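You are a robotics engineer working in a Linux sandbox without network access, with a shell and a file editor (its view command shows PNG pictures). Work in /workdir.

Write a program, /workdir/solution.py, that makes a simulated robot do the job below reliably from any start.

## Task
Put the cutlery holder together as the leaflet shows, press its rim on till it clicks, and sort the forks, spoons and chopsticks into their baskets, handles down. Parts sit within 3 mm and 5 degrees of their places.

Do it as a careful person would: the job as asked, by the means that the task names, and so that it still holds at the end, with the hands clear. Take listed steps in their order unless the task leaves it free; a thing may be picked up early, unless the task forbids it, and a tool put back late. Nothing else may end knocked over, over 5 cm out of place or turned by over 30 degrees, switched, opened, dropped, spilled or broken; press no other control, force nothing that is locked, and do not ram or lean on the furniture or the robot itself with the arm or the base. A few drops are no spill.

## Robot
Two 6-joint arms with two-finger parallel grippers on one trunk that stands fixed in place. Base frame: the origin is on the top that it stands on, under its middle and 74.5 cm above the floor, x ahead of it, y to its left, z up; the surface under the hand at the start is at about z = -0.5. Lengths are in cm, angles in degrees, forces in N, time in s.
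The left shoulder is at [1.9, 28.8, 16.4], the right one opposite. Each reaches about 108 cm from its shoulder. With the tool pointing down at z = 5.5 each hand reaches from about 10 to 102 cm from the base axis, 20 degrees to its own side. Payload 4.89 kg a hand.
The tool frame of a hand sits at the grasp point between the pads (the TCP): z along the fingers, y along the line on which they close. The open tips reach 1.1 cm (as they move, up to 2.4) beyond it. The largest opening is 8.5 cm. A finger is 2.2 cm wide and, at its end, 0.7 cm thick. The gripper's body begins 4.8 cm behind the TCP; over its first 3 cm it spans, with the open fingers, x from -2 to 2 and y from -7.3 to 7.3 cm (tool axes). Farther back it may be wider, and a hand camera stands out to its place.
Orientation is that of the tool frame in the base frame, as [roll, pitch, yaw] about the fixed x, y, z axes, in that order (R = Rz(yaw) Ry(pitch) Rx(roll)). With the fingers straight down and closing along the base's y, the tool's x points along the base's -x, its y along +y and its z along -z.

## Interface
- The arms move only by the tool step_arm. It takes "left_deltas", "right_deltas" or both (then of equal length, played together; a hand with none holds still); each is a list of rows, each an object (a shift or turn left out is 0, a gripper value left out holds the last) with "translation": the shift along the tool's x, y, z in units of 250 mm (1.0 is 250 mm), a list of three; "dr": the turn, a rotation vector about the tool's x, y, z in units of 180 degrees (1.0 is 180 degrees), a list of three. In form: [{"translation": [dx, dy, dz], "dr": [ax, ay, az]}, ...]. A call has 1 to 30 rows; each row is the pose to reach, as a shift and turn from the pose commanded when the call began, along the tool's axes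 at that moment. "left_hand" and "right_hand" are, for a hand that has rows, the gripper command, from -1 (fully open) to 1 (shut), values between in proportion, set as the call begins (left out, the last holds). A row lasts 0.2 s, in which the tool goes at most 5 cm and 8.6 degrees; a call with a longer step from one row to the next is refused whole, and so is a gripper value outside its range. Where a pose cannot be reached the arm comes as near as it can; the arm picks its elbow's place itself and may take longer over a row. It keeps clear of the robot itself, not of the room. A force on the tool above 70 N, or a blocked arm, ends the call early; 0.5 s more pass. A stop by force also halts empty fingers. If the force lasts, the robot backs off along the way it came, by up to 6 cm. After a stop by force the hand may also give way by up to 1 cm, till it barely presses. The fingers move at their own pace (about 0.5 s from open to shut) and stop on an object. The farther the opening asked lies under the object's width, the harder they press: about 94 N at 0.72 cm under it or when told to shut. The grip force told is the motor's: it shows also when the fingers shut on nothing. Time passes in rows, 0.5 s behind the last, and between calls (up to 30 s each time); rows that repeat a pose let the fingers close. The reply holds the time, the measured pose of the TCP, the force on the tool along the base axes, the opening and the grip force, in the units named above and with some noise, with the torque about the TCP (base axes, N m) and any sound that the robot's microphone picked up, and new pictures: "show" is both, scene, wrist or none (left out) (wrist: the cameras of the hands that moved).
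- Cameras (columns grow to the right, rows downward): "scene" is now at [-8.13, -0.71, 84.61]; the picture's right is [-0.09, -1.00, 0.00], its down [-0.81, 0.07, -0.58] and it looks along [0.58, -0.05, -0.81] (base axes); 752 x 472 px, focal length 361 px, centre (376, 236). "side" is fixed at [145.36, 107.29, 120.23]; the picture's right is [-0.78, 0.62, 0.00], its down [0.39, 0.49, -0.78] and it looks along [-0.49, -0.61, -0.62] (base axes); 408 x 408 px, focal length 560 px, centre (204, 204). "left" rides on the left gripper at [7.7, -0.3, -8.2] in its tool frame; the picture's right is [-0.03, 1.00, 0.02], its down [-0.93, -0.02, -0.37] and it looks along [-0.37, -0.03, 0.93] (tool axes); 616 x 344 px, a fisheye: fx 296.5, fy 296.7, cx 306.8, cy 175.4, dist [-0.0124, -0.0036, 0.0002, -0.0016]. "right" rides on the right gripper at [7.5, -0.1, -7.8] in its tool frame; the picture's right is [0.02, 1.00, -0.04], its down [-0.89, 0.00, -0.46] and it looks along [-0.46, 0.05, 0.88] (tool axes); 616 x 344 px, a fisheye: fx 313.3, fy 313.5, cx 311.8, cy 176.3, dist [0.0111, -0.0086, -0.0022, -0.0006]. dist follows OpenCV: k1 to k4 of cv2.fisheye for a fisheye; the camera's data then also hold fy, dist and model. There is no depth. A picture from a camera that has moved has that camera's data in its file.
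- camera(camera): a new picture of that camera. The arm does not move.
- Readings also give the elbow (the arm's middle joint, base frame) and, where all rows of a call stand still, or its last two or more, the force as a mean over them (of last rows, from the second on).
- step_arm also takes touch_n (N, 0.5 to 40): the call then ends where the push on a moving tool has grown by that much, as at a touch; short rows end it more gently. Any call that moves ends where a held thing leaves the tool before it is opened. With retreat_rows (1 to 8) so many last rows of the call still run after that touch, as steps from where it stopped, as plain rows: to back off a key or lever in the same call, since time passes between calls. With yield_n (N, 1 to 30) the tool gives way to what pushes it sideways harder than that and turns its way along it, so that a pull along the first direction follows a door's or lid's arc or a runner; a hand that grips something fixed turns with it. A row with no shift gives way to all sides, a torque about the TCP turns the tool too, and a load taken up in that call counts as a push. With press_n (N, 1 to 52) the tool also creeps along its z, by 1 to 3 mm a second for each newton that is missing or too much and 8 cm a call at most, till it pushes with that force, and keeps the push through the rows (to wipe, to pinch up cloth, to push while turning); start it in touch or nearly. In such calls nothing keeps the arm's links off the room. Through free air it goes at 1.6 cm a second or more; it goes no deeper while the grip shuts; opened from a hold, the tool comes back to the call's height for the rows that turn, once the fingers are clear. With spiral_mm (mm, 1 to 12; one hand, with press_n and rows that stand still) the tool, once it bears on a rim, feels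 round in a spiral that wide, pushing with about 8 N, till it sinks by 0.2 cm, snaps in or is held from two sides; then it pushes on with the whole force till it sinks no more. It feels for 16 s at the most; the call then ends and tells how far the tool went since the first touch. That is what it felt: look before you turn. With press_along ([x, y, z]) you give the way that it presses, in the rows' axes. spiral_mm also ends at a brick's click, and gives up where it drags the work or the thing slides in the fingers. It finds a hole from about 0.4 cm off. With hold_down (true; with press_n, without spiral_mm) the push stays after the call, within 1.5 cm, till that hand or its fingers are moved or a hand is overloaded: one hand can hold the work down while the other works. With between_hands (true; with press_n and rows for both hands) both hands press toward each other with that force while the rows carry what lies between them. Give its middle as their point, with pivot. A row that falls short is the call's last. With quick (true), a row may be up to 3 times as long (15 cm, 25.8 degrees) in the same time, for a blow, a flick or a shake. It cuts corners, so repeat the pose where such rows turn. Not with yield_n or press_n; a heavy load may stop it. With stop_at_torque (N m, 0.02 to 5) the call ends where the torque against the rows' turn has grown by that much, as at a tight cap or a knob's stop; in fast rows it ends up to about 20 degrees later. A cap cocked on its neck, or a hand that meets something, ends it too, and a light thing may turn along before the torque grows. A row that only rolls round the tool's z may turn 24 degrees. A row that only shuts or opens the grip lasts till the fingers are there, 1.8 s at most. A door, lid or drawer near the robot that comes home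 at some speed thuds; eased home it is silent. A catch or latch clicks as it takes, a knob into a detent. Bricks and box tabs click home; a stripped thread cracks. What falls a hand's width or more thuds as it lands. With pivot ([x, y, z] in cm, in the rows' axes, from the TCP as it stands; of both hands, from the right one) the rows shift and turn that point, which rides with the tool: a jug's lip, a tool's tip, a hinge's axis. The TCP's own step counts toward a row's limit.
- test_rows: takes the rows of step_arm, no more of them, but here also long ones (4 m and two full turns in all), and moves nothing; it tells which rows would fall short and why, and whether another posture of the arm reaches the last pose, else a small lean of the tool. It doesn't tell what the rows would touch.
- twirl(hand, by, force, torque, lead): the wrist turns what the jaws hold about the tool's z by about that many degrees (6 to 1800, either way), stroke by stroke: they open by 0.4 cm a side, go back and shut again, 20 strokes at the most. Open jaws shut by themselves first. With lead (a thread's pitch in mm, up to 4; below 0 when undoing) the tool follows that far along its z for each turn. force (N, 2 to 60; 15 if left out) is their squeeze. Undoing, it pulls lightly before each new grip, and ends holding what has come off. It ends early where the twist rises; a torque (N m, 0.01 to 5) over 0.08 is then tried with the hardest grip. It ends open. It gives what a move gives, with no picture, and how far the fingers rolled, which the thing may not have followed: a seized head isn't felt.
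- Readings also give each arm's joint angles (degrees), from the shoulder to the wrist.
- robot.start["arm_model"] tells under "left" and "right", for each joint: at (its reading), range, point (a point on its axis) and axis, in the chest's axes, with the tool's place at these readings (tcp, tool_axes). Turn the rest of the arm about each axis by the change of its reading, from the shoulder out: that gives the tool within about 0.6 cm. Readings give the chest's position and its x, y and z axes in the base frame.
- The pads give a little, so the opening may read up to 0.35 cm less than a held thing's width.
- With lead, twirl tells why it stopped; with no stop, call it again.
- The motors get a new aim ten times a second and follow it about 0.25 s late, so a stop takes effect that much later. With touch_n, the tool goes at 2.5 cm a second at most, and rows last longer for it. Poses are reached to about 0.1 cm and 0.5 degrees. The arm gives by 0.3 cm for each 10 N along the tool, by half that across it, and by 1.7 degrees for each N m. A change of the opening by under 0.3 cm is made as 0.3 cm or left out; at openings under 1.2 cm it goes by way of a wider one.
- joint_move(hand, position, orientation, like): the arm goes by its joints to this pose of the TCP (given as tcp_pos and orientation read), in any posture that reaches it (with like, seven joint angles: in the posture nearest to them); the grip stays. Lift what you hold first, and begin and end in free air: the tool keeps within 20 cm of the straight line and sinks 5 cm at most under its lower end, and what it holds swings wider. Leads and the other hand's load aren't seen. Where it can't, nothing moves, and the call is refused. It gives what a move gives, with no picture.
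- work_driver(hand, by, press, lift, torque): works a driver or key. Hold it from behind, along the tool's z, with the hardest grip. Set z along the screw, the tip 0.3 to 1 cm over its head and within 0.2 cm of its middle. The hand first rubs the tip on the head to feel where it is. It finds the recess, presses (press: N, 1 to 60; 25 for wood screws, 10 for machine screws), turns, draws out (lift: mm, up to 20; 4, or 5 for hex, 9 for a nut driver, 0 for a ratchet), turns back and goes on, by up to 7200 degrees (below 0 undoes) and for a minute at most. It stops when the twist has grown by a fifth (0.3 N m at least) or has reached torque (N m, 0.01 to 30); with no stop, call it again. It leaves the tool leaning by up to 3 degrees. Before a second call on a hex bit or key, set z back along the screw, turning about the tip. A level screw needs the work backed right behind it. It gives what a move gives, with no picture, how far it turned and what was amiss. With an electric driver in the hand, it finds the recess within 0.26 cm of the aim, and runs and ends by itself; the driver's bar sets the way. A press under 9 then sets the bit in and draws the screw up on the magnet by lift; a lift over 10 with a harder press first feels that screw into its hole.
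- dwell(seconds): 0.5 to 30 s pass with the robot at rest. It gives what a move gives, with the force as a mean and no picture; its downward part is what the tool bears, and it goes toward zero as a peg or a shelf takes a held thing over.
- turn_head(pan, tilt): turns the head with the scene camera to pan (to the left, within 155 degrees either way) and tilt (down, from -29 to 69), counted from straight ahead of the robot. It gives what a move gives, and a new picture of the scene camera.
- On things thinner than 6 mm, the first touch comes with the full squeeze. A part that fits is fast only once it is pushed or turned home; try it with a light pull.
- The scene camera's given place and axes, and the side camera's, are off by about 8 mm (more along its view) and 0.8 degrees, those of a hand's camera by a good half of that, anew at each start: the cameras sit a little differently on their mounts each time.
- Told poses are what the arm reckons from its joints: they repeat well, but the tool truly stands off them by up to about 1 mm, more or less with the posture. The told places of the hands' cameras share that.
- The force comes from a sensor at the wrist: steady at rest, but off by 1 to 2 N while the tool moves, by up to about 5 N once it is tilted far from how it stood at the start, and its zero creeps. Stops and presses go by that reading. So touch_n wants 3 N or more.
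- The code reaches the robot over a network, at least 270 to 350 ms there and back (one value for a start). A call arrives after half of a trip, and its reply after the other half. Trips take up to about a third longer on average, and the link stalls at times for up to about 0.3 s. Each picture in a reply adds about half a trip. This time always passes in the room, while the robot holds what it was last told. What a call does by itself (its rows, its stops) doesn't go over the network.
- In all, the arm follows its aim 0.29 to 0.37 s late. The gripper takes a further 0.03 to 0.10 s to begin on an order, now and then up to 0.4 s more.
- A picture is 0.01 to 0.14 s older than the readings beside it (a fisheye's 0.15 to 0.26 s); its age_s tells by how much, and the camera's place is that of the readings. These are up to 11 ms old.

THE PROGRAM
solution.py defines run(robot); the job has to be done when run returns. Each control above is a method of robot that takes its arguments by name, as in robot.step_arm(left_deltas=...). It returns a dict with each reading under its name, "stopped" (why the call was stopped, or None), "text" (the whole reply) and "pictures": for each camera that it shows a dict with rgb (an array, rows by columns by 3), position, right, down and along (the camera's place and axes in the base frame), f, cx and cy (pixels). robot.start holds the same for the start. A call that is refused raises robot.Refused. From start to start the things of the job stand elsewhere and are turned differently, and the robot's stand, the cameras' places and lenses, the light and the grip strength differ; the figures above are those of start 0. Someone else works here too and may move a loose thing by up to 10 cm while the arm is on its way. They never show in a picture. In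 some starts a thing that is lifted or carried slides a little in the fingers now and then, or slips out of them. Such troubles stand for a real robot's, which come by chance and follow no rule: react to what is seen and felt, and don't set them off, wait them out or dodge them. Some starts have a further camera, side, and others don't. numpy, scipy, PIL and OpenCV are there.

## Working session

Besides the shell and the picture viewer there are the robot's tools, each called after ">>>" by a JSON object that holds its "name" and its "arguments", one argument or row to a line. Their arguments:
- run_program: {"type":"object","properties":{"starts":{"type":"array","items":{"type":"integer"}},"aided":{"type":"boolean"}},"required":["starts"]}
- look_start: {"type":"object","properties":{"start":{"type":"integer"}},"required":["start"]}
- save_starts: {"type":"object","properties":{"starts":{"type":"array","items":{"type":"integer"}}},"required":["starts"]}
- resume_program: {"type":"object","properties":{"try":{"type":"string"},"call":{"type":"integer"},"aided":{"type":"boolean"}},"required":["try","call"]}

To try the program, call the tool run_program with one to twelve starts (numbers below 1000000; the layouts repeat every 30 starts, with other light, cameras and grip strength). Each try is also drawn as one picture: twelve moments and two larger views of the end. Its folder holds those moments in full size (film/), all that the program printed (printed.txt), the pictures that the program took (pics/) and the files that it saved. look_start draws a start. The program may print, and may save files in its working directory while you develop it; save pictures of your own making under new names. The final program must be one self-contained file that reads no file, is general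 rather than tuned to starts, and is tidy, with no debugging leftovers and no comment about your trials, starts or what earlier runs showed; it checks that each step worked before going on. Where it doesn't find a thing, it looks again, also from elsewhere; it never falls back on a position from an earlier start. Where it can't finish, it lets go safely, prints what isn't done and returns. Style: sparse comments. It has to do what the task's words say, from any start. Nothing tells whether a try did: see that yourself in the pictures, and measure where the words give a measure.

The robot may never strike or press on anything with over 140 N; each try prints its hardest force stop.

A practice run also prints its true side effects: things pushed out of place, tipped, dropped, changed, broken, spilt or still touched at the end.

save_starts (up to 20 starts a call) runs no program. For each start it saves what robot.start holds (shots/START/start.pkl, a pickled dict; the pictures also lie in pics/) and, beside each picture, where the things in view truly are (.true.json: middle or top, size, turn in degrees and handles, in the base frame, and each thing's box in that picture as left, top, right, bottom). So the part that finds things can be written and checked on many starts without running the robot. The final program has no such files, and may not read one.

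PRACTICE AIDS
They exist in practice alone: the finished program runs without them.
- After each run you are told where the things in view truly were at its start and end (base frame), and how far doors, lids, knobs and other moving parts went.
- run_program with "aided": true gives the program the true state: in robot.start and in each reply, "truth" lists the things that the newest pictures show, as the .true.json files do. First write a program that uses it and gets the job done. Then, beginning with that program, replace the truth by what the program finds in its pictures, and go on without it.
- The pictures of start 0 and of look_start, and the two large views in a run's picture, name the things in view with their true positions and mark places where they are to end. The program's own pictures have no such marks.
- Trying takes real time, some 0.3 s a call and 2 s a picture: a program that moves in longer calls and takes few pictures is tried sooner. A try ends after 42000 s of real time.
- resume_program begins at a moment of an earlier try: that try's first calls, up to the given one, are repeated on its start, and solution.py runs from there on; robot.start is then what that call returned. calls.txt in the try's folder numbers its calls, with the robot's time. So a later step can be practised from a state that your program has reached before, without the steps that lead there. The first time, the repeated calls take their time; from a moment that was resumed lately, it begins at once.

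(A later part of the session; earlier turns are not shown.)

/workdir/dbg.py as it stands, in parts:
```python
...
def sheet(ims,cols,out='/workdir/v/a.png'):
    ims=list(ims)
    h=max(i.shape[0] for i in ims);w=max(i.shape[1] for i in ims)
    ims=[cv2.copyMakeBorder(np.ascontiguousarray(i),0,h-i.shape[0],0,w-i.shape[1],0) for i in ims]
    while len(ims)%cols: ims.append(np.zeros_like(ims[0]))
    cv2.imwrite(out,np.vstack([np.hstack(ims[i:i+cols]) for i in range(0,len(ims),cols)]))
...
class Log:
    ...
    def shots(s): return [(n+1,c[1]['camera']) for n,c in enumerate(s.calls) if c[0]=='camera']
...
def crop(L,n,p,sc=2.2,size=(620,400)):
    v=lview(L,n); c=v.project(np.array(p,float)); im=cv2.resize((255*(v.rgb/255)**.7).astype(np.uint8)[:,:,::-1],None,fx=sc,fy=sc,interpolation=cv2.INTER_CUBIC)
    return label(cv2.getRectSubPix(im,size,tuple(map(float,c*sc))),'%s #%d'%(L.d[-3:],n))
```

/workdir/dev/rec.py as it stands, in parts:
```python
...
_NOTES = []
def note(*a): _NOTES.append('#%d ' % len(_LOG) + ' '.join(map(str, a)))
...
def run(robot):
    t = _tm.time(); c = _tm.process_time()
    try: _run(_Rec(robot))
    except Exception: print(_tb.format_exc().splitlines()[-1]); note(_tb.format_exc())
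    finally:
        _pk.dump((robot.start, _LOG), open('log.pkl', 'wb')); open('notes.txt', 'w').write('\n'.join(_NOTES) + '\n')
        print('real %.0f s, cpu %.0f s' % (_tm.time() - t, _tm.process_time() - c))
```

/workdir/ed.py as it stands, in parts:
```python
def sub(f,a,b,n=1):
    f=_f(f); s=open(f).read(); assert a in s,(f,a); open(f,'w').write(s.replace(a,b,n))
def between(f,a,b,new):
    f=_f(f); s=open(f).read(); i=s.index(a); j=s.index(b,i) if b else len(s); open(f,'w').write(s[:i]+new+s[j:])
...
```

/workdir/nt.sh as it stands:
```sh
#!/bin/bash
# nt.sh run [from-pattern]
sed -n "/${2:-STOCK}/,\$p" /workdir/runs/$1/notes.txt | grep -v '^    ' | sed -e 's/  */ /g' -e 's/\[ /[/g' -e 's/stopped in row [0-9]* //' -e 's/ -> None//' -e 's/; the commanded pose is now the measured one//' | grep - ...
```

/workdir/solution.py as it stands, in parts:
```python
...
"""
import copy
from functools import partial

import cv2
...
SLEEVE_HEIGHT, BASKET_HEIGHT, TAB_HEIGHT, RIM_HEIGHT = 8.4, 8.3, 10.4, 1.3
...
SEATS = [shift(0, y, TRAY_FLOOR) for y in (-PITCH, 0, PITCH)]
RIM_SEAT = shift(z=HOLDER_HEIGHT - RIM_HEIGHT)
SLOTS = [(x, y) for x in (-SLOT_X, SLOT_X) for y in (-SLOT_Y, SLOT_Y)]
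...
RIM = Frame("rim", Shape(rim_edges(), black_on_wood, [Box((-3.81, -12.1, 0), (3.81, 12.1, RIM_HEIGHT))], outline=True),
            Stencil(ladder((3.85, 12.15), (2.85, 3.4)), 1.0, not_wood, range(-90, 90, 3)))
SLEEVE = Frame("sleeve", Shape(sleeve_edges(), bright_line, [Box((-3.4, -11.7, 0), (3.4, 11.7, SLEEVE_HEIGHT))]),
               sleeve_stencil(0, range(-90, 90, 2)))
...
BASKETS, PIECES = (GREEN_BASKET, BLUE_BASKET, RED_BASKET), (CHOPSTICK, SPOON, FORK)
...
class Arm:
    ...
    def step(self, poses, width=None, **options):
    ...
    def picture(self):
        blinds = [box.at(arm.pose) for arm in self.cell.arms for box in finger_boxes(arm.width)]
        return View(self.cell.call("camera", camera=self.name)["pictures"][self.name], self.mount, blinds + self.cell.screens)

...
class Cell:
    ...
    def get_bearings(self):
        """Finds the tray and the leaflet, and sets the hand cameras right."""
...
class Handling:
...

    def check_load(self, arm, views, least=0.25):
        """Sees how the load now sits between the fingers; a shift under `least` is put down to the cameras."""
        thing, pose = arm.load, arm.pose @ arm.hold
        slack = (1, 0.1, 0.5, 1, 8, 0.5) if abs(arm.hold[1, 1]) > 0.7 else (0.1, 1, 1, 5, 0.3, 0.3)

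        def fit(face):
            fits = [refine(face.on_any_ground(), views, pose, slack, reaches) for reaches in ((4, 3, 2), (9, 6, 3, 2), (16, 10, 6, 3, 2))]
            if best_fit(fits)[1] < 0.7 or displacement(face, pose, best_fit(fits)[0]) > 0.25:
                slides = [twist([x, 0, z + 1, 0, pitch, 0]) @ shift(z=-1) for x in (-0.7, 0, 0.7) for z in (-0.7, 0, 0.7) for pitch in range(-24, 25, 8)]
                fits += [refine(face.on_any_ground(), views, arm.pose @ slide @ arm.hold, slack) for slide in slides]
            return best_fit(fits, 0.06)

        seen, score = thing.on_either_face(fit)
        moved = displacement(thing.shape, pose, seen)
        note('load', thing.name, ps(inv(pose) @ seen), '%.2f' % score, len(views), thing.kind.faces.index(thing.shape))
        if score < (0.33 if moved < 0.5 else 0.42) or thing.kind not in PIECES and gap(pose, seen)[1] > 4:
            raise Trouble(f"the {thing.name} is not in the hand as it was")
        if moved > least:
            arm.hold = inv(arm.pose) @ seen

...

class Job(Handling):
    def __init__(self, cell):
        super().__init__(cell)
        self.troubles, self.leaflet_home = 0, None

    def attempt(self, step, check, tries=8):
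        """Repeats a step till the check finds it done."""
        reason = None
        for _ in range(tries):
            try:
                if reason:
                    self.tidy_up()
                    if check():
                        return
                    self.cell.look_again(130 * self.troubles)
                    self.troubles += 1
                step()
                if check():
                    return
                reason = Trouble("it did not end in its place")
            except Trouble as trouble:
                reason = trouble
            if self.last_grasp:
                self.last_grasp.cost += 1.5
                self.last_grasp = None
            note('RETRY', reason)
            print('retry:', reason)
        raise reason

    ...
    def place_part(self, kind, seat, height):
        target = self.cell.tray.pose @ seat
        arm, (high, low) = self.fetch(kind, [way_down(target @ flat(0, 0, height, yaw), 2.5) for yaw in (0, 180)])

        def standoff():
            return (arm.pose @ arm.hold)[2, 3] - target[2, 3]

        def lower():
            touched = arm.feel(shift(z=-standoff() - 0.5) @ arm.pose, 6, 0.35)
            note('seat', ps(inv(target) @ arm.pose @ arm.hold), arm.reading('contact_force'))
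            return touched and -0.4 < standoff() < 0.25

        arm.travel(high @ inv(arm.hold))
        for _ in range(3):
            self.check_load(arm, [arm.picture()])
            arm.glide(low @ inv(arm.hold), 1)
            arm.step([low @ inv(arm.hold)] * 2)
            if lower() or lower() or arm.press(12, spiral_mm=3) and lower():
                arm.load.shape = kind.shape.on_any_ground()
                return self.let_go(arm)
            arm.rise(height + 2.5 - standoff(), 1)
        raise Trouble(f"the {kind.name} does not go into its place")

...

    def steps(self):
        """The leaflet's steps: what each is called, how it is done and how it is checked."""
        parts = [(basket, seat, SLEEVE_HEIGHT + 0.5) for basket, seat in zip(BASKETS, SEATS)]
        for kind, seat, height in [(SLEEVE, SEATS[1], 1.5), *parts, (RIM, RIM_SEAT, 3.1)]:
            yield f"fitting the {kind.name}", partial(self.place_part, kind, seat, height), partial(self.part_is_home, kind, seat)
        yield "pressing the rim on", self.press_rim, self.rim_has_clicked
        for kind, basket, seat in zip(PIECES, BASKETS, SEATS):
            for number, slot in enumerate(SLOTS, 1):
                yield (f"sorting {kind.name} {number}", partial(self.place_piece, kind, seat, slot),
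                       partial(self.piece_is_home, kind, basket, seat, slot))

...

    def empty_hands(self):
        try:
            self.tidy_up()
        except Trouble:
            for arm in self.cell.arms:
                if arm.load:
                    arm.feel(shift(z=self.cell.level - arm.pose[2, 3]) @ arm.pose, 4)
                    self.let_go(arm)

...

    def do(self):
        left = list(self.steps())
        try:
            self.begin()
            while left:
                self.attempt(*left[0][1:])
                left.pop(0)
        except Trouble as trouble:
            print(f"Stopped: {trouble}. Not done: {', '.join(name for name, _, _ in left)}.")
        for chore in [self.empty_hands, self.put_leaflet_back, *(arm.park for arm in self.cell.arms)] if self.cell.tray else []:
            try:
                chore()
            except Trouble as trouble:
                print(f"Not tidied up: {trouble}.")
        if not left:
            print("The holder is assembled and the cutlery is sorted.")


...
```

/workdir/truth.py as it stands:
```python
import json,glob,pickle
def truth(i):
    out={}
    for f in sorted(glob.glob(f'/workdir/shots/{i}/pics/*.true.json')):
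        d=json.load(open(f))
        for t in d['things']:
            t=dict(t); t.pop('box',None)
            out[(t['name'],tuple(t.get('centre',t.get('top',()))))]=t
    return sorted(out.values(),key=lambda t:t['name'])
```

```bash
cd /workdir && cat src/20_vision.py src/25_search.py
```

```text
# ---------------------------------------------------------------- pictures

class View:
    """A picture with its camera; `mount` corrects the camera's told pose."""

    def __init__(self, picture, mount=np.eye(4), blinds=()):
        self.rgb = np.asarray(picture["rgb"], np.float32)
        axes = np.array([picture["right"], picture["down"], picture["along"]], float).T
        self.told = shift(*picture["position"])
        self.told[:3, :3] = Rotation.from_matrix(axes).as_matrix()
        self.pose = self.told @ mount
        self.focal = np.array([picture["f"], picture.get("fy", picture["f"])])
        self.centre = np.array([picture["cx"], picture["cy"]])
        self.dist = picture["dist"] if picture.get("model") == "fisheye" else None
        self.blinds = Boxes(blinds)

    @property
    def eye(self):
        return self.pose[:3, 3]

    def behind(self, boxes):
        view = copy.copy(self)
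        view.blinds = Boxes([*self.blinds.boxes, *boxes])
        return view

    def project(self, P):
        q = (P - self.eye) @ self.pose[:3, :3]
        if self.dist is None:
            scale = 1 / np.maximum(q[..., 2], 1e-3)
        else:
            r = np.hypot(q[..., 0], q[..., 1]) + 1e-9
            t = np.minimum(np.arctan2(r, q[..., 2]), 1.4)
            scale = t * np.polyval([*self.dist[::-1], 1], t * t) / r
        return q[..., :2] * scale[..., None] * self.focal + self.centre

    def sees(self, P):
        uv = self.project(P)
        size = np.array(self.rgb.shape[1::-1])
        ok = ((uv > 3) & (uv < size - 4)).all(-1)
        if self.dist is not None:
            ok &= np.linalg.norm((uv - self.centre) / self.focal, axis=-1) < 0.98
        ok[ok] = ~self.blinds.hide(self.eye, P[ok])
        return ok

    def sample(self, uv, image=None):
        grid = uv.reshape(len(uv), -1, 2).astype(np.float32)
        image = self.rgb if image is None else image
        out = cv2.remap(image, grid, None, cv2.INTER_CUBIC, borderMode=cv2.BORDER_REPLICATE)
        return out.reshape(uv.shape[:-1] + image.shape[2:])


# An edge model is an array of short pieces: two ends, then the normals of the two faces that meet there.

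def edge(a, b, n1, n2, step=1.2):
    a, b = np.array(a, float), np.array(b, float)
    cuts = np.linspace(a, b, max(1, round(np.linalg.norm(b - a) / step)) + 1)
    return [[p, q, n1, n2] for p, q in zip(cuts, cuts[1:])]


def frame_edges(hx, hy, z, up=1, out=1, at=(0, 0), trim=0.15, step=1.2):
    """A level rectangle; out is -1 round a hole."""
    x, y = at
    pieces = []
    for s in (-1, 1):
        pieces += edge((x + s * hx, y - hy + trim, z), (x + s * hx, y + hy - trim, z), (0, 0, up), (s * out, 0, 0), step)
        pieces += edge((x - hx + trim, y + s * hy, z), (x + hx - trim, y + s * hy, z), (0, 0, up), (0, s * out, 0), step)
    return pieces


def post_edges(hx, hy, low, high, step=1.5):
    return [piece for sx in (-1, 1) for sy in (-1, 1)
            for piece in edge((sx * hx, sy * hy, low), (sx * hx, sy * hy, high), (sx, 0, 0), (0, sy, 0), step)]


# Each cue rates colour profiles (pieces, steps of half a pixel from inside to outside, rgb).

def slope(profiles):
    padded = np.pad(profiles, [(0, 0), (2, 2)] + [(0, 0)] * (profiles.ndim - 2), "edge")
    return padded[:, 4:] + padded[:, 3:-1] - padded[:, 1:-3] - padded[:, :-4]


def tone(rgb):
    return np.log(rgb.clip(0) + 12)


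def redness(rgb):
    return tone(rgb) @ [1.7, -1.7, 0.5]


def paleness(rgb):
    return tone(rgb) @ [0.3, 0.45, 0.25]


def steeliness(rgb):
    return tone(rgb) @ [-0.3, 0.5, 0.8]


def black_on_wood(profiles):
    return slope(profiles @ [1.0, 0.0, -0.85]) * 80 / (profiles.mean((1, 2)) + 10).clip(30, 80)[:, None]


def any_step(profiles):
    return 35 * np.linalg.norm(slope(tone(profiles)), axis=-1)


def pale_on_dark(profiles):
    return -slope(profiles @ [0.3, 0.45, 0.25]) * 40 / (profiles.mean((1, 2)) + 10)[:, None]


def red_on_plain(profiles):
    return -30 * slope(redness(profiles))


def bright_line(profiles):
    f = np.pad(profiles @ [-0.3, 0.5, 0.8], [(0, 0), (7, 7)], "edge")
    middle = (f[:, 5:-9] + f[:, 7:-7] + f[:, 9:-5]) / 3
    return middle - 0.75 * np.maximum(f[:, :-14], f[:, 14:]) - 0.25 * np.minimum(f[:, :-14], f[:, 14:])


class Shape:
    """What a thing looks like (edges, cue) and the room it takes (boxes)."""

    def __init__(self, edges, cue, boxes, outline=False, hiding=()):
        self.edges, self.cue, self.boxes = np.array(edges, float), cue, boxes
        self.outline, self.hiding = outline, Boxes(hiding)

    def on_any_ground(self):
        shape = copy.copy(self)
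        shape.cue = self.cue if self.cue is bright_line else any_step
        return shape

    def points(self, spacing=4.5):
        return np.vstack([box.grid(spacing) for box in self.boxes])

    def upright(self):
        return np.eye(4)

    def stretch(self, points):
        return np.digitize(points[:, 1] / abs(self.edges[:, :2, 1]).max(), [-0.4, 0.4])

    def visible(self, view, T):
        """Ends of the pieces in sight, and for each a direction away from the thing."""
        a, b, n1, n2 = self.edges.transpose(1, 0, 2)
        eye = apply(inv(T), view.eye)
        sight = unit(eye - (a + b) / 2)
        f1, f2 = (sight * n1).sum(-1), (sight * n2).sum(-1)
        ok = f1 * f2 < 0 if self.outline else np.maximum(f1, f2) > 0.12
        ok &= ~self.hiding.hide(eye, self.edges[:, :2]).any(1)
        return a[ok], b[ok], (n1 + n2)[ok]

    def match(self, view, T, reach):
        """Seeks each piece within `reach` pixels: model points, normals, pixels, strengths."""
        a, b, away = self.visible(view, T)
        ok = view.sees(apply(T, [a, b])).all(0)
        if not ok.any():
            return np.zeros((0, 3)), np.zeros((0, 2)), np.zeros((0, 2)), np.zeros(0)
        a, b, away = a[ok], b[ok], away[ok]
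        points = a[:, None] + (b - a)[:, None] * np.linspace(0.07, 0.93, 7)[:, None]
        uv = view.project(apply(T, points))
        normal = unit((uv[:, -1] - uv[:, 0])[:, ::-1] * [1, -1])
        outside = view.project(apply(T, points[:, 3] + 0.05 * away)) - uv[:, 3]
        normal *= np.where((normal * outside).sum(-1) < 0, -1, 1)[:, None]
        steps = np.arange(-reach - 4, reach + 4.1, 0.5)
        profiles = view.sample(uv[:, :, None] + normal[:, None, None] * steps[:, None]).mean(1)
        score = self.cue(profiles)
        peak = np.zeros(score.shape, bool)
        peak[:, 8:-8] = (score[:, 8:-8] >= score[:, 7:-9]) & (score[:, 8:-8] > score[:, 9:-7])
        best = (peak * score * np.exp(-(steps / reach) ** 2)).argmax(1).clip(1, len(steps) - 2)
        rows = np.arange(len(best))
        left, top, right = (score[rows, best + k] for k in (-1, 0, 1))
        offset = steps[best] + (0.25 * (left - right) / np.minimum(left - 2 * top + right, -1e-6)).clip(-0.3, 0.3)
        return points[:, 3], normal, uv[:, 3] + normal * offset[:, None], (top * peak[rows, best]).clip(0)


class Rod(Shape):
    """A slim thing along x. Each section is x, half width, height of the sides, depth of the keel."""

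    def __init__(self, sections, thickness, cue, step=0.8):
        self.sections = sections = np.array(sections, float)
        x = np.concatenate([np.linspace(p, q, max(1, round((q - p) / step)), endpoint=False)
                            for p, q in zip(sections[:, 0], sections[1:, 0])] + [sections[-1:, 0]])
        w, z, keel = (np.interp(x, sections[:, 0], sections[:, k]) for k in (1, 2, 3))
        self.thickness, self.square = thickness, thickness is None
        h = w if self.square else thickness / 2
        self.spine, self.half = np.stack([x, 0 * x, z], -1), w
        self.rings = np.stack([np.stack([x, sy * w, z + sz * h], -1) for sy in (-1, 1) for sz in (-1, 1)]
                              + [np.stack([x, sy * 0.35 * w, z - keel], -1) for sy in (-1, 1)], 1)
        parts = [self.rings[max(i[0] - 1, 0):i[-1] + 1] for i in np.array_split(np.arange(len(x)), 3)]
        boxes = [Box(part.min((0, 1)), part.max((0, 1))) for part in parts]
        super().__init__([], cue, boxes)

    def turned_over(self):
        return Rod(self.sections * [1, 1, -1, -1] + [0, 0, 1.3, 0], self.thickness, self.cue)

    def stretch(self, points):
        return np.digitize(points[:, 0], np.linspace(self.spine[0, 0] + 0.1, self.spine[-1, 0] - 0.1, 5))

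    def point(self, x):
        return np.array([x, 0.0, np.interp(x, self.spine[:, 0], self.spine[:, 2])])

    def upright(self):
        """Its pose when it stands on the handle's end, with its upper face toward +x."""
        end = self.spine[0]
        run, _, rise = self.point(0) - end
        return turn(z=180) @ turn(y=np.degrees(np.arctan2(rise, run)) - 90) @ shift(*-end)

    def width(self, x):
        return 2 * np.interp(x, self.spine[:, 0], self.half)

    def visible(self, view, T):
        sight = apply(inv(T), view.eye) - self.spine[1:]
        across = unit(np.cross(np.diff(self.spine, axis=0), sight))
        extent = ((self.rings[1:] + self.rings[:-1]) * across[:, None]).sum(-1)
        i = np.arange(len(across))
        hi, lo = extent.argmax(1), extent.argmin(1)
        last = [0, 0, -1, -1]
        ends, half = self.spine[last], self.half[last, None]
        sides = across[last] * half * [[0.9], [-0.9], [0.9], [-0.9]]
        if self.square:
            ends[:, 1:] -= unit(sight[0, 1:]) * half * np.sign(sight[last, :1] * ends[:, :1])
        return (np.concatenate([self.rings[i, hi], self.rings[i, lo], ends]),
                np.concatenate([self.rings[i + 1, hi], self.rings[i + 1, lo], ends + sides]),
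                np.concatenate([across, -across, np.outer([-1, -1, 1, 1], [1, 0, 0])]))


class Assembly(Shape):
    """Shapes at fixed poses, fitted as one."""

    def __init__(self, members):
        self.members = members
        super().__init__(np.concatenate([apply(pose, shape.edges[:, :2]) for shape, pose in members]), None, [])

    def match(self, view, T, reach):
        found = [(pose, *shape.match(view, T @ pose, reach)) for shape, pose in self.members]
        return [np.concatenate(column) for column in zip(*[(apply(pose, points), *rest) for pose, points, *rest in found])]


def misses(view, T, found):
    points, normal, uv, _ = found
    return ((view.project(apply(T, points)) - uv) * normal).sum(-1)


def weights(found):
    strength = found[3]
    return np.sqrt((strength / (np.median(strength) + 3)).clip(0, 1)) if len(strength) else strength


def hits_of(shape, views, T):
    """For each piece of edge in sight, how well the pictures show it just there, and the stretch it belongs to."""
    hits, places = [np.zeros(0)], [np.zeros(0)]
    for view in views:
        found = shape.match(view, T, 4)
        leeway = (0.08 * view.focal[0] / np.linalg.norm(apply(T, found[0]) - view.eye, axis=1)).clip(1.3, 3)
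        hits.append(np.exp(-(misses(view, T, found) / leeway) ** 2) * (found[3] / 12).clip(0, 1))
        places.append(shape.stretch(found[0]))
    return np.concatenate(hits), np.concatenate(places)


def agreement(shape, views, T):
    hits, places = hits_of(shape, views, T)
    if len(hits) < 8:
        return 0.0
    return 0.6 * hits.mean() + 0.4 * min(np.r_[hits[places == k], 0.5].mean() for k in np.unique(places))


LEVEL = (5, 5, 0, 0, 0, 20)
FREE = (5, 5, 5, 20, 20, 20)


def refine(shape, views, T, slack=LEVEL, reaches=(10, 6, 3, 2)):
    """Fits the pose to the edges; `slack` is how far each of its six freedoms may stray."""
    slack, x, start = np.array(slack, float), np.zeros(6), T
    for reach in reaches:
        rows = [np.zeros((0, 8))]
        for view in views:
            points, normal, uv, _ = found = shape.match(view, T, reach)
            miss = ((view.project(apply(T, points + 0.01 * np.eye(4)[:, None, :3])) - uv) * normal).sum(-1)
            pull = (miss[:3] - miss[3]).T / 0.01
            rows.append(np.c_[pull, np.radians(np.cross(points, pull)), miss[3], weights(found) ** 2])
        rows = np.vstack(rows)
        J, miss, trust, step = rows[:, :6] * slack, rows[:, 6], rows[:, 7], np.zeros(6)
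        for _ in range(8):
            w = trust / (1 + ((miss + J @ step) / (0.3 * reach)) ** 2)
            step = -np.linalg.solve(J.T @ (J * w[:, None]) + np.eye(6), J.T @ (w * miss) + x)
        x += step
        T = start @ twist(x * slack)
    return T, agreement(shape, views, T)


def displacement(shape, A, B):
    return np.linalg.norm(apply(A, shape.points()) - apply(B, shape.points()), axis=1).max()


def nearest_views(views, shape, T, count=3):
    points = apply(T, shape.points())
    worth = np.array([view.sees(points).mean() / np.linalg.norm(view.eye - T[:3, 3]) for view in views])
    return [views[i] for i in np.argsort(-worth)[:count] if worth[i] >= 0.35 * worth.max()]


def best_fit(fits, head_start=0.0):
    """The pose and score of the best fit; the first one may be given a head start."""
    first, *others = list(fits) or [(None, 0.0)]
    return max([first, *others], key=lambda fit: fit[1] + head_start * (fit is first))


def level_grid(half_x, half_y, cell):
    x, y = (np.arange(-round(half / cell), round(half / cell) + 1) * cell for half in (half_x, half_y))
    return np.stack(np.broadcast_arrays(x[:, None], y[None], 0.0), -1)


class Stencil:
    """Seeks a footprint in pictures as seen from straight above, at the footprint's level."""

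    def __init__(self, footprint, level, feature, yaws, halo=0.8, cell=0.25):
        self.level, self.feature, self.yaws, self.cell = level, feature, yaws, cell
        x, y, _ = level_grid(16, 16, 0.1).transpose(2, 0, 1)
        inside = footprint(x, y)
        around = (cv2.distanceTransform(np.uint8(~inside), cv2.DIST_L2, 5) < halo * 10) & ~inside
        self.radius = np.hypot(x, y)[around].max()
        sector = np.round(np.arctan2(y / y[around].max(), x / x[around].max()) * 2 / np.pi) % 4
        parts = [(inside, around)] + [(inside & (sector == k), around & (sector == k)) for k in range(4)]
        self.whole, *self.parts = [cv2.GaussianBlur(np.float32(a / a.sum() - b / b.sum()), (0, 0), 4 * cell) * (10 * cell) ** 2
                                   for a, b in parts]

    def guesses(self, views, centre, half, count):
        """The likeliest poses round a point of the surface, each with its score."""
        points = level_grid(half[0] + self.radius + 1, half[1] + self.radius + 1, self.cell) + centre + [0, 0, self.level]
        plan, cover = np.zeros((2, *points.shape[:2]), np.float32)
        for view in views:
            seen = cv2.resize(np.float32(view.sees(points[::3, ::3])), plan.shape[::-1]) > 0.9
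            weight = seen * (40 / np.linalg.norm(points - view.eye, axis=-1)) ** 6
            rgb = view.sample(view.project(points), cv2.GaussianBlur(view.rgb, (0, 0), 0.6)).clip(0) + 4
            plan += weight * self.feature(rgb)
            cover += weight
        plan /= cover + 1e-9
        grid = level_grid(self.radius, self.radius, self.cell)

        def turned(kernel, yaw):
            return cv2.remap(kernel, np.float32(apply(turn(z=-yaw), grid)[..., 1::-1] * 10 + 160), None, cv2.INTER_LINEAR)

        best, best_yaw = np.full(plan.shape, -9, np.float32), np.zeros(plan.shape)
        for yaw in self.yaws:
            score = cv2.filter2D(plan, -1, turned(self.whole, yaw))
            best_yaw[score > best] = yaw
            best = np.maximum(best, score)
        peaks = (best == cv2.dilate(best, np.ones((7, 7)))) & (abs(points - centre)[..., :2] <= half).all(-1)
        found, r = [], len(grid) // 2
        for i, j in np.argwhere(peaks)[np.argsort(-best[peaks])[:60]]:
            scores = [(plan[i - r:i + r + 1, j - r:j + r + 1] * turned(part, best_yaw[i, j])).sum() for part in self.parts]
            found.append((flat(*points[i, j, :2], centre[2], best_yaw[i, j]), (best[i, j] + min(scores)) / 2))
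        return sorted(found, key=lambda guess: -guess[1])[:count]
```

```bash
cd /workdir && cat dev/rec.py dev/trace.py ed.py dry.sh; for r in 023_start161 023_start168 023_start165 024_start173; do echo "== $r"; tail -n 6 runs/$r/printed.txt | cut -c1-160; done; grep -L "assembled" runs/02[348]_*/printed.txt
```

```text
# ---- development only
import pickle as _pk, traceback as _tb, time as _tm
np.set_printoptions(suppress=True, precision=2, linewidth=170)
_LOG = []
def ps(T): return 'None' if T is None else '%s%s' % (T[:3, 3].round(2), rotvec(T).round(1))
_NOTES = []
def note(*a): _NOTES.append('#%d ' % len(_LOG) + ' '.join(map(str, a)))
class _Rec:
    def __init__(s, robot): s._r = robot; s.start = robot.start; s.Refused = robot.Refused
    def __getattr__(s, n):
        def f(**k):
            try: r = getattr(s._r, n)(**k)
            except s.Refused as e:
                _LOG.append((n, k, str(e))); note('REFUSED', e); raise
            c = dict(r); c['pictures'] = {a: {x: y for x, y in p.items() if x != 'rgb'} for a, p in (r.get('pictures') or {}).items()}
            _LOG.append((n, k, c))
            extra = [l for l in r['text'].split('\n') if l and not l.startswith(('left', 'right', 'clock', 'chest', 'head', 'taken', 'truth', 'stops so far', 'hardest press'))]
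            if extra: note('TEXT', ' / '.join(extra).replace("the force on the tool changed by as much as was asked; the commanded pose now lies on the row's line, as far along as the tool got", 'touch')[:300])
            return r
        return f
def _fmt(x):
    if isinstance(x, np.ndarray) and x.shape == (4, 4): return ps(x)
    if isinstance(x, (list, tuple)): return '(' + ','.join(map(_fmt, x[:6])) + ')'
    if isinstance(x, (float, np.floating)): return '%.2f' % x
    if hasattr(x, 'name'): return x.name + (ps(x.pose) if isinstance(x, Thing) else '')
    return str(x)[:80] if isinstance(x, (str, int, np.ndarray, np.bool_, type(None))) else type(x).__name__
def _trace(cls, names):
    for n in names.split():
        if not hasattr(cls, n): continue
        def mk(n, f):
            def g(s, *a, **k):
                try: r = f(s, *a, **k)
                except Trouble as e: note(n, _fmt(a), 'TROUBLE', e); raise
                note(getattr(s, 'name', ''), n, _fmt(a), '->', _fmt(r)); return r
            return g
        setattr(cls, n, mk(n, getattr(cls, n)))
TRACE
_run = run
def run(robot):
    t = _tm.time(); c = _tm.process_time()
    try: _run(_Rec(robot))
    except Exception: print(_tb.format_exc().splitlines()[-1]); note(_tb.format_exc())
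    finally:
        _pk.dump((robot.start, _LOG), open('log.pkl', 'wb')); open('notes.txt', 'w').write('\n'.join(_NOTES) + '\n')
        print('real %.0f s, cpu %.0f s' % (_tm.time() - t, _tm.process_time() - c))
_trace(Cell,'touch_tray')
_trace(Handling,'confirm set_down slide_leaflet')
_g = Arm.grip
def _grip(s, w):
    r = _g(s, w)
    if w == 0: note('shut', s.name, r)
    return r
Arm.grip = _grip
_fm = Cell.fit_mount
def _fit_mount(s, arm, *a):
    r = _fm(s, arm, *a); note('MOUNT', arm.name, np.r_[arm.mount[:3, 3], rotvec(arm.mount)].round(4).tolist(), '%.2f' % r, ps(s.tray.pose)); return r
Cell.fit_mount = _fit_mount
_tk = Handling.take
def _take(s, p):
    note('PLAN', p.thing.name, p.arm.name, 'tilt %.0f' % -np.degrees(np.arcsin(p.grasp.pose[2, 0])), 'open', p.grasp.opening, 'cost %.1f' % p.cost)
    r = _tk(s, p); note('take (%s,%s,Grasp) ->' % (p.arm.name, _fmt(p.thing)) if r else 'REPLAN'); return r
Handling.take = _take
_ts = Cell.take_stock
def _stock(s, *a, **k):
    _ts(s, *a, **k); note('STOCK', ' '.join('%s(%.0f,%.0f,%.1f)' % (t.name[:2], *t.place[:2], t.place[2] - s.level) for t in s.loose(*KINDS)))
Cell.take_stock = _stock
def sub(f,a,b,n=1):
    f=_f(f); s=open(f).read(); assert a in s,(f,a); open(f,'w').write(s.replace(a,b,n))
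def between(f,a,b,new):
    f=_f(f); s=open(f).read(); i=s.index(a); j=s.index(b,i) if b else len(s); open(f,'w').write(s[:i]+new+s[j:])
def _f(f):
    import glob
    return glob.glob('/workdir/src/%d_*.py'%f)[0] if isinstance(f,int) else f
#!/bin/bash
export OMP_NUM_THREADS=1 OPENBLAS_NUM_THREADS=1; cd /workdir
echo ${@:-$(seq 0 29)} | xargs -n 1 -P 2 timeout 250 python dry.py | sort -n > v/dry.txt
grep -c . v/dry.txt; grep -E 'TROUBLE|HIT|LIMIT' v/dry.txt | sed -E 's/^([0-9]+) .*( [^ ]+ [^ ]+ \[from)/\1 ..\2/' | cut -c1-400
grep -oE '^[0-9]+|SLIDE[^ ]*|cpu.*' v/dry.txt | tr '\n' ' '
== 023_start161
retry: no sleeve was found
retry: no sleeve was found
retry: no sleeve was found
retry: no sleeve was found
Stopped: no sleeve was found. Not done: fitting the sleeve, fitting the green basket, fitting the blue basket, fitting the red basket, fitting the rim, pressing
real 734 s, cpu 161 s
== 023_start168
retry: the spoon slipped out of the fingers
retry: the spoon does not go into its slot
retry: the spoon slid in the fingers
retry: the spoon slid in the fingers
The holder is assembled and the cutlery is sorted.
real 2426 s, cpu 130 s
== 023_start165
retry: the fork is not where it was
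retry: no fork was found
retry: the fork is not where it was
retry: the fork is not where it was
Stopped: the fork is not where it was. Not done: sorting fork 4.
real 2377 s, cpu 172 s
== 024_start173
retry: the fingers missed the spoon
retry: the fingers missed the spoon
retry: the fingers missed the spoon
retry: the fingers missed the spoon
Stopped: the fingers missed the spoon. Not done: sorting spoon 4, sorting fork 1, sorting fork 2, sorting fork 3, sorting fork 4.
real 1808 s, cpu 168 s
runs/023_start161/printed.txt
runs/023_start165/printed.txt
runs/024_start173/printed.txt
runs/028_start206/printed.txt
```

```bash
cd /workdir && for f in $(grep -L "assembled" runs/02[012]_*/printed.txt); do echo "$f: $(grep -h 'Stopped\|Error' $f | cut -c1-110)"; done; ./nt.sh 023_start165 "LOST fork" | grep -v "holder\|filled" | cut -c1-150 | head -70 | tail -48
```

```text
runs/020_start123/printed.txt: Stopped: the holder is not where it was. Not done: sorting fork 1, sorting fork 2, sorting fork 3, sorting for
runs/020_start128/printed.txt: Stopped: the green basket is not where it was. Not done: fitting the green basket, fitting the blue basket, fi
runs/021_start133/printed.txt: Stopped: there is no room to work. Not done: sorting chopstick 3, sorting chopstick 4, sorting spoon 1, sortin
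runs/021_start134/printed.txt: Stopped: the rim was not felt where it was seen. Not done: pressing the rim on, sorting chopstick 1, sorting c
runs/021_start138/printed.txt: Stopped: the fingers missed the fork. Not done: sorting fork 1, sorting fork 2, sorting fork 3, sorting fork 4
runs/021_start139/printed.txt: Stopped: the right arm met something. Not done: sorting chopstick 4, sorting spoon 1, sorting spoon 2, sorting
runs/021_start142/printed.txt: Stopped: no red basket was found. Not done: fitting the red basket, fitting the rim, pressing the rim on, sort
runs/021_start143/printed.txt: Stopped: no red basket was found. Not done: fitting the red basket, fitting the rim, pressing the rim on, sort
runs/022_start145/printed.txt: Stopped: the right arm has no free way. Not done: sorting spoon 3, sorting spoon 4, sorting fork 1, sorting fo
runs/022_start146/printed.txt: Stopped: no red basket was found. Not done: fitting the red basket, fitting the rim, pressing the rim on, sort
runs/022_start147/printed.txt: Stopped: there is no room to work. Not done: sorting fork 4.
runs/022_start150/printed.txt: Stopped: there is no room to work. Not done: fitting the red basket, fitting the rim, pressing the rim on, sor
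runs/022_start154/printed.txt: Stopped: the fork slipped out of the fingers. Not done: sorting fork 4.
runs/022_start155/printed.txt: Stopped: there is no room to work. Not done: fitting the rim, pressing the rim on, sorting chopstick 1, sortin
runs/022_start156/printed.txt: Stopped: there is no room to work. Not done: fitting the blue basket, fitting the red basket, fitting the rim,
#663 PLAN fork right tilt 0 open 2.6 cost 5.4
#665 confirm (fork[54.13 -17.4 0.25][-0.1 0.6 14.2],(View)) -> True
#668 confirm (fork[54.12 -17.44 0.35][-0. 0.2 14. ],(View,View)) -> True
#672 shut right 0.93
#673 take (right,fork[54.12 -17.44 0.35][-0. 0.2 14. ],Grasp) ->
#676 TEXT (right hand): touch
#678 set_down (right,([53.97 13.07 2.76][-128.2 126.4 0. ]))
#678 PLAN fork left tilt 35 open 2.6 cost 3.6
#681 confirm (fork[54. 12.39 0.22][-0.8 0.6 90.7],(View)) -> True
#684 confirm (fork[53.93 12.38 0.37][-0.2 0. 91. ],(View,View)) -> True
#688 shut left 0.87
#689 take (left,fork[53.93 12.38 0.37][-0.2 0. 91. ],Grasp) ->
#696 load fork [-0.16 -0.08 0.03][0.6 -0.5 -0.4] 0.52 2 0
#698 glance [0.13 -0.09 0. ][0. 0. 0.9] 0.69
#703 in [0.03 -0.07 -0.02] [2. 0.4 2. ] 0.87
#706 TEXT (left hand): the held thing left the tool
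#711 stands fork [42.09 4.3 0.44][0. 0. 0.8] [-1.45 9.52]
#717 shut left 0.28
#718 lifted [-0.1 0.4 -3.4] [-0.05 0.12 0. ]
#725 leaflet [26.58 8.77 -0.36][0. 0. 2.1]
#731 leaflet [26.41 8.89 -0.36][0. 0. 2.4]
#731 slide_leaflet ([26.54 8.84 -0.36][0. 0. 2.1])
#731 PLAN fork right tilt -45 open 2.6 cost 4.2
#734 confirm (fork[54.98 -35.31 0.28][0. 0.3 -3.5],(View)) -> True
#737 confirm (fork[54.97 -35.33 0.26][0. 0.6 -3.3],(View,View)) -> True
#741 shut right 0.87
#742 take (right,fork[54.97 -35.33 0.26][0. 0.6 -3.3],Grasp) ->
#747 load fork [0.05 0.01 -0.08][-0.1 -1.3 0.1] 0.74 1 0
#749 glance [0.63 0.01 0. ][0. 0. 0.4] 0.57
#760 in [0.02 -0.03 -0.01] [1.3 -0.3 0.8] 0.87
#767 stands fork [42.14 4.27 0.44][0. 0. 2.] [1.45 5.92]
#773 shut left 0.28
#774 lifted [0.2 0.2 -3.4] [-0.04 0.13 -0.02]
#781 leaflet [26.87 -2.14 -0.36][0. 0. 2.4]
#786 leaflet [26.68 -2.01 -0.36][0. 0. 3.]
#786 slide_leaflet ([26.8 -2.1 -0.36][0. 0. 2.4])
#786 PLAN fork left tilt -55 open 2.0 cost 110.9
#789 confirm (fork[48.99 6.79 1.06][-0.6 -0.6 -91.7],(View)) TROUBLE the fork is not where it was
#789 RETRY the fork is not where it was
#804 STOCK fo(49,7,0.4)
#804 PLAN fork left tilt -55 open 2.0 cost 111.6
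#807 confirm (fork[49.02 5.59 1.55][-0.3 0.3 88.8],(View)) TROUBLE the fork is not where it was
#807 RETRY the fork is not where it was
#822 STOCK 
#822 RETRY no fork was found
#839 STOCK fo(49,7,-0.3)
#839 PLAN fork left tilt -55 open 2.0 cost 116.5
#842 confirm (fork[48.81 8.04 0.94][0.7 0.6 -95.5],(View)) TROUBLE the fork is not where it was
```

```bash
cd /workdir && cat > /tmp/a.py <<'E'
from dbg import *
L=Log('023_start165')
sheet([crop(L,n,(49,7,1),sc=2.0) for n in (789,807,842,[s for s,_ in L.shots() if s<822][-4])],2)
E
./py /tmp/a.py
```

```text
(no output)
```

View /workdir/v/a.png

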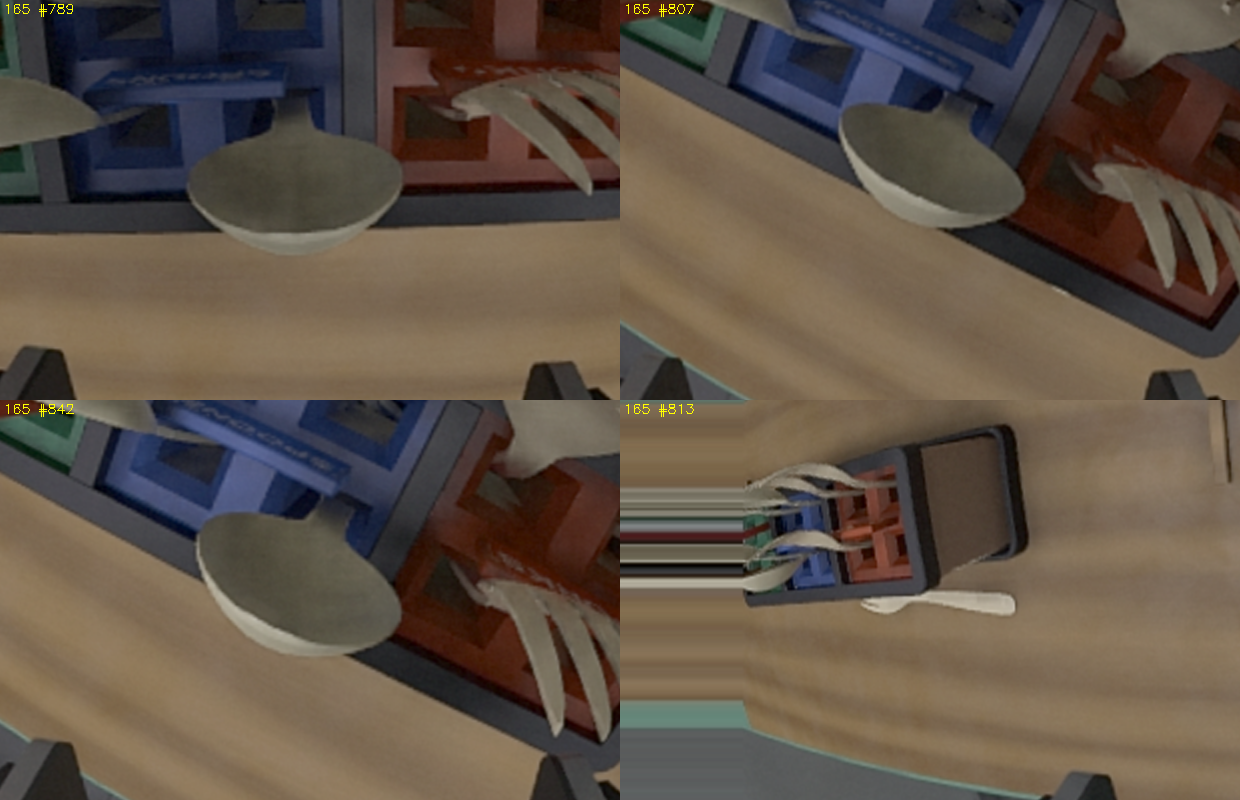

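```bash
cd /workdir && cat > /tmp/a.py <<'E'
from ed import *
sub(60,"self.check_load(arm, [arm.picture()])","self.check_load(arm, [arm.picture()], 0.5 if kind is SLEEVE else 0.25)")
sub(60,"def check_load(self, arm, views, least=0.25):","def check_load(self, arm, views, least):")
sub(20,"FREE = (5, 5, 5, 20, 20, 20)\n","")
between(60,"    def steps(self):","    def empty_hands(self):",'''    def assembly_steps(self):
        parts = [(basket, seat, SLEEVE_HEIGHT + 0.5) for basket, seat in zip(BASKETS, SEATS)]
        steps = [Step(f"fitting the {kind.name}", partial(self.place_part, kind, seat, height), partial(self.part_is_home, kind, seat))
                 for kind, seat, height in [(SLEEVE, SEATS[1], 1.5), *parts, (RIM, RIM_SEAT, 3.1)]]
        return steps + [Step("pressing the rim on", self.press_rim, self.rim_has_clicked)]

    def sorting_steps(self, kind, basket, seat):
        return [Step(f"sorting {kind.name} {number}", partial(self.place_piece, kind, seat, slot),
                     partial(self.piece_is_home, kind, basket, seat, slot)) for number, slot in enumerate(SLOTS, 1)]

    def begin(self, tries=3):
        try:
            self.cell.get_bearings()
            self.leaflet_home = self.cell.leaflet.pose
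        except Trouble:
            note('RETRY', _tb.format_exc().splitlines()[-1])
            if tries == 1:
                raise
            self.begin(tries - 1)

    def work_off(self, steps):
        """Does the steps in their order and strikes them off the list. False if one had to be given up."""
        try:
            while steps:
                self.attempt(steps[0].action, steps[0].check)
                steps.pop(0)
        except Trouble as trouble:
            print(f"Gave up {steps[0].name}: {trouble}.")
            self.empty_hands()
        return not steps

''')
between(60,"    def do(self):","def run(robot):",'''    def do(self):
        assembly, sorting = self.assembly_steps(), list(map(self.sorting_steps, PIECES, BASKETS, SEATS))
        try:
            self.begin()
            if self.work_off(assembly):
                for steps in 2 * sorting:  # a piece may come free once the others are gone
                    self.work_off(steps)
        except Trouble as trouble:
            print(f"Stopped: {trouble}.")
        if self.cell.tray:
            self.finish()
        left = ", ".join(step.name for steps in (assembly, *sorting) for step in steps)
        print(f"Not done: {left}." if left else "The holder is assembled and the cutlery is sorted.")


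''')
sub(60,"    def do(self):",'''    def finish(self):
        for chore in (self.empty_hands, self.put_leaflet_back, *(arm.park for arm in self.cell.arms)):
            try:
                chore()
            except Trouble as trouble:
                print(f"Not tidied up: {trouble}.")

    def do(self):''')
sub(60,"class Job(Handling):",'Step = namedtuple("Step", "name action check")\n\n\nclass Job(Handling):')
sub(60,"def attempt(self, step, check, tries=8):\n        \"\"\"Repeats a step till","def attempt(self, action, check, tries=8):\n        \"\"\"Repeats an action till")
sub(60,"                step()\n","                action()\n")
sub(60,"            print('retry:', reason)\n","")
sub(10,"import copy\n","import copy\nfrom collections import namedtuple\n")
sub('/workdir/dev/rec.py',"def note(*a): _NOTES.append('#%d ' % len(_LOG) + ' '.join(map(str, a)))","def note(*a):\n    _NOTES.append('#%d ' % len(_LOG) + ' '.join(map(str, a)))\n    if a[0] == 'RETRY': print('retry:', *a[1:])")
E
./py /tmp/a.py; sed -i 's/ *$//' src/*.py
cat > build.sh <<'E'
#!/bin/bash
# build.sh final | dev [extra.py]
cd /workdir
cat src/*.py > solution.py
if [ "$1" != final ]; then
  [ -n "$2" ] && cat "$2" >> solution.py
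  sed -e '/^TRACE$/{r dev/trace.py' -e 'd}' dev/rec.py >> solution.py
else
  sed -i '/^ *note(/d' solution.py
fi
python -c "import ast;ast.parse(open('/workdir/solution.py').read())" && wc -l solution.py
E
cat dry.py | head -90; awk 'length>130' src/*.py | wc -l;  awk 'length>120' src/*.py | wc -l; python -m pyflakes --version; python -m black --version; python -m pycodestyle --version
```

```text
# kinematic dry run: no pictures, ideal execution
from feas import *
import traceback
import builtins; builtins.note=lambda *a:None
class Fake(FR):
    def __init__(s,i): super().__init__(i); s.n=0; s.t=0
    def dwell(s,**k): return {}
    def step_arm(s,**k):
        r={'stopped':None,'text':'','heard':'snap'}; s.n+=1
        for a in s.cell.arms:
            rows=k.get(a.name+'_deltas')
            if not rows: continue
            s.t+=.2*len(rows)+.9
            Ts=[a.pose@twist(np.r_[np.array(d['translation'])*25,np.array(d['dr'])*180]) for d in rows]; T=Ts[-1]
            assert len(rows)<=30 and all(gap(A,B)[0]<=5 and gap(A,B)[1]<=8.6 for A,B in zip([a.pose]+Ts,Ts))
            if 'touch_n' not in k:
                ang=a.linkage.angles(np.array(Ts))
                if not a.linkage.allows(ang).all(): OUT.append('LIMIT@'+traceback.extract_stack()[-6].name)
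                else:
                    c,rad=a.linkage.spheres(ang,a.outfit()); d=(Boxes([b.at(s.cell.leaflet.pose) for b in LEAFLET.boxes]).distances(c)-rad).min()
                    o=a.clearance(Ts)[:,-1].min()
                    if (d<-.3 and a.width!=.2) or o<-.5: OUT.append('HIT%.1f/%.1f@%s'%(d,o,traceback.extract_stack()[-6].name))
            r[a.name+'_tcp_pos']=T[:3,3]; r[a.name+'_orientation']=Rotation.from_matrix(T[:3,:3]).as_euler('xyz',degrees=True)
            if a.name+'_hand' in k: r[a.name+'_width']=(1-k[a.name+'_hand'])*4.25 or s.w
        return r
OUT=[]
class FV:
    project=lambda s,p:p
    sample=lambda s,p:np.full(p.shape,200.)
Arm.picture=lambda s:FV()
Cell.track_holder=lambda *a,**k:True
Cell.fit_holder=lambda s,*a,**k:(s.tray.pose,1)
Basket.is_filled=lambda *a:True
Kind.sits_at=Basket.sits_at=lambda s,v,p:len(v)>0
_fe=Arm.feel
def fe(s,g,force=5,pace=.5):
    if force==6 and s.load: _fe(s,shift(z=.5)@g); return True
    if traceback.extract_stack()[-2].name=='press_rim': _fe(s,shift(z=.6)@g); return True
    return _fe(s,g,force,pace)
Arm.feel=fe
Handling.confirm=lambda *a,**k:1
def cl(s,arm,v,least=0):
    if len(v)==1 and isinstance(arm.load.kind,Piece): OUT[-1]+='!'
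def ch(s,arm,v):
    if os.environ.get('CH'): OUT[-1]+='h%d'%len(s.view_holder(arm,SEATS[1])); arm.park() or OUT.append('TROUBLE-park')
Job.check_holder=ch
Handling.check_load=cl
import dbg
dbg.refine=lambda shape,views,T,*a,**k:(T,1.0 if views else 0)
_ml=Cell.measure_leaflet
def ml(s,*a): _ml(s,*a); return s.leaflet.pose
Cell.measure_leaflet=ml
_sl=Handling.slide_leaflet
def sl(s,g): OUT.append('SLIDE%+.0f'%(g[1,3]-s.cell.leaflet.pose[1,3])); s.cell.robot.w=.2; _sl(s,g)
Handling.slide_leaflet=sl
_t=Handling.take
def take(s,p):
    s.cell.robot.w=p.grasp.width; OUT.append('%s%s%d'%(p.thing.name[:2],p.arm.name[0].upper(),-round(np.degrees(np.arcsin(p.grasp.pose[2,0]))))); return _t(s,p)
Handling.take=take
def att(s,step,check):
    try: step(),check() or OUT.append('TROUBLE-check')
    except Trouble as e: OUT.append('TROUBLE %s %s'%(e,[f.name for f in traceback.extract_tb(e.__traceback__)][1:])); raise
Job.attempt=att
dbg.print=lambda t:OUT.append('TROUBLE'+t) if 'tidied' in t else 0
_d=Handling.set_down
def sd(s,arm,*a): OUT[-1]+='>'; return _d(s,arm,*a)
Handling.set_down=sd
Cell.get_bearings=lambda s:None
if os.path.exists('dry_extra.py'): exec(open('dry_extra.py').read())
for i in map(int,sys.argv[1:]):
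    c=world(i); c.robot=Fake(i); c.robot.cell=c; OUT.clear(); t0=time.time()
    try: Job(c).do()
    except Trouble as e: OUT.append('TROUBLE %s %s'%(e,[f.name for f in traceback.extract_tb(e.__traceback__)][2:]))
    print(i,' '.join(OUT).replace('> ','>'),'| %ds cpu %d'%(c.robot.t,time.time()-t0),flush=True)
21
57
python3.13: No module named pyflakes
python3.13: No module named black
python3.13: No module named pycodestyle
```

```bash
cd /workdir && cat > /tmp/a.py <<'E'
from ed import *
sub(20,"0.35 * worth.max()]","0.35 * max(worth)]")
sub(60,'''        except Trouble as trouble:
            print(f"Stopped: {trouble}.")''','''        except Exception as error:
            note(_tb.format_exc())
            print(f"Stopped: {error}.")''')
sub('/workdir/dry.py',"if 'tidied' in t else 0","if 'assembled' not in t else 0\nbuiltins._tb=traceback")
E
./py /tmp/a.py; ./dry.sh 0 5 19 23; ./build.sh dev; rm -rf /tmp/src_029; cp -r src /tmp/src_029
```

```text
4
19 slR0 HIT-1.1/29.0@park grR0 blR0 reL0 riL0 chR35! chR35! chR25! chR25! spR45! spR-55! spR12>spR45! SLIDE-11 spL25 foL25 foL-45 foR12>foL25 foR12>foL25 SLIDE+11 | 1123s cpu 19
0 cpu 13 5 cpu 15 19 SLIDE-11 SLIDE+11 cpu 19 23 cpu 16 2015 solution.py
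```

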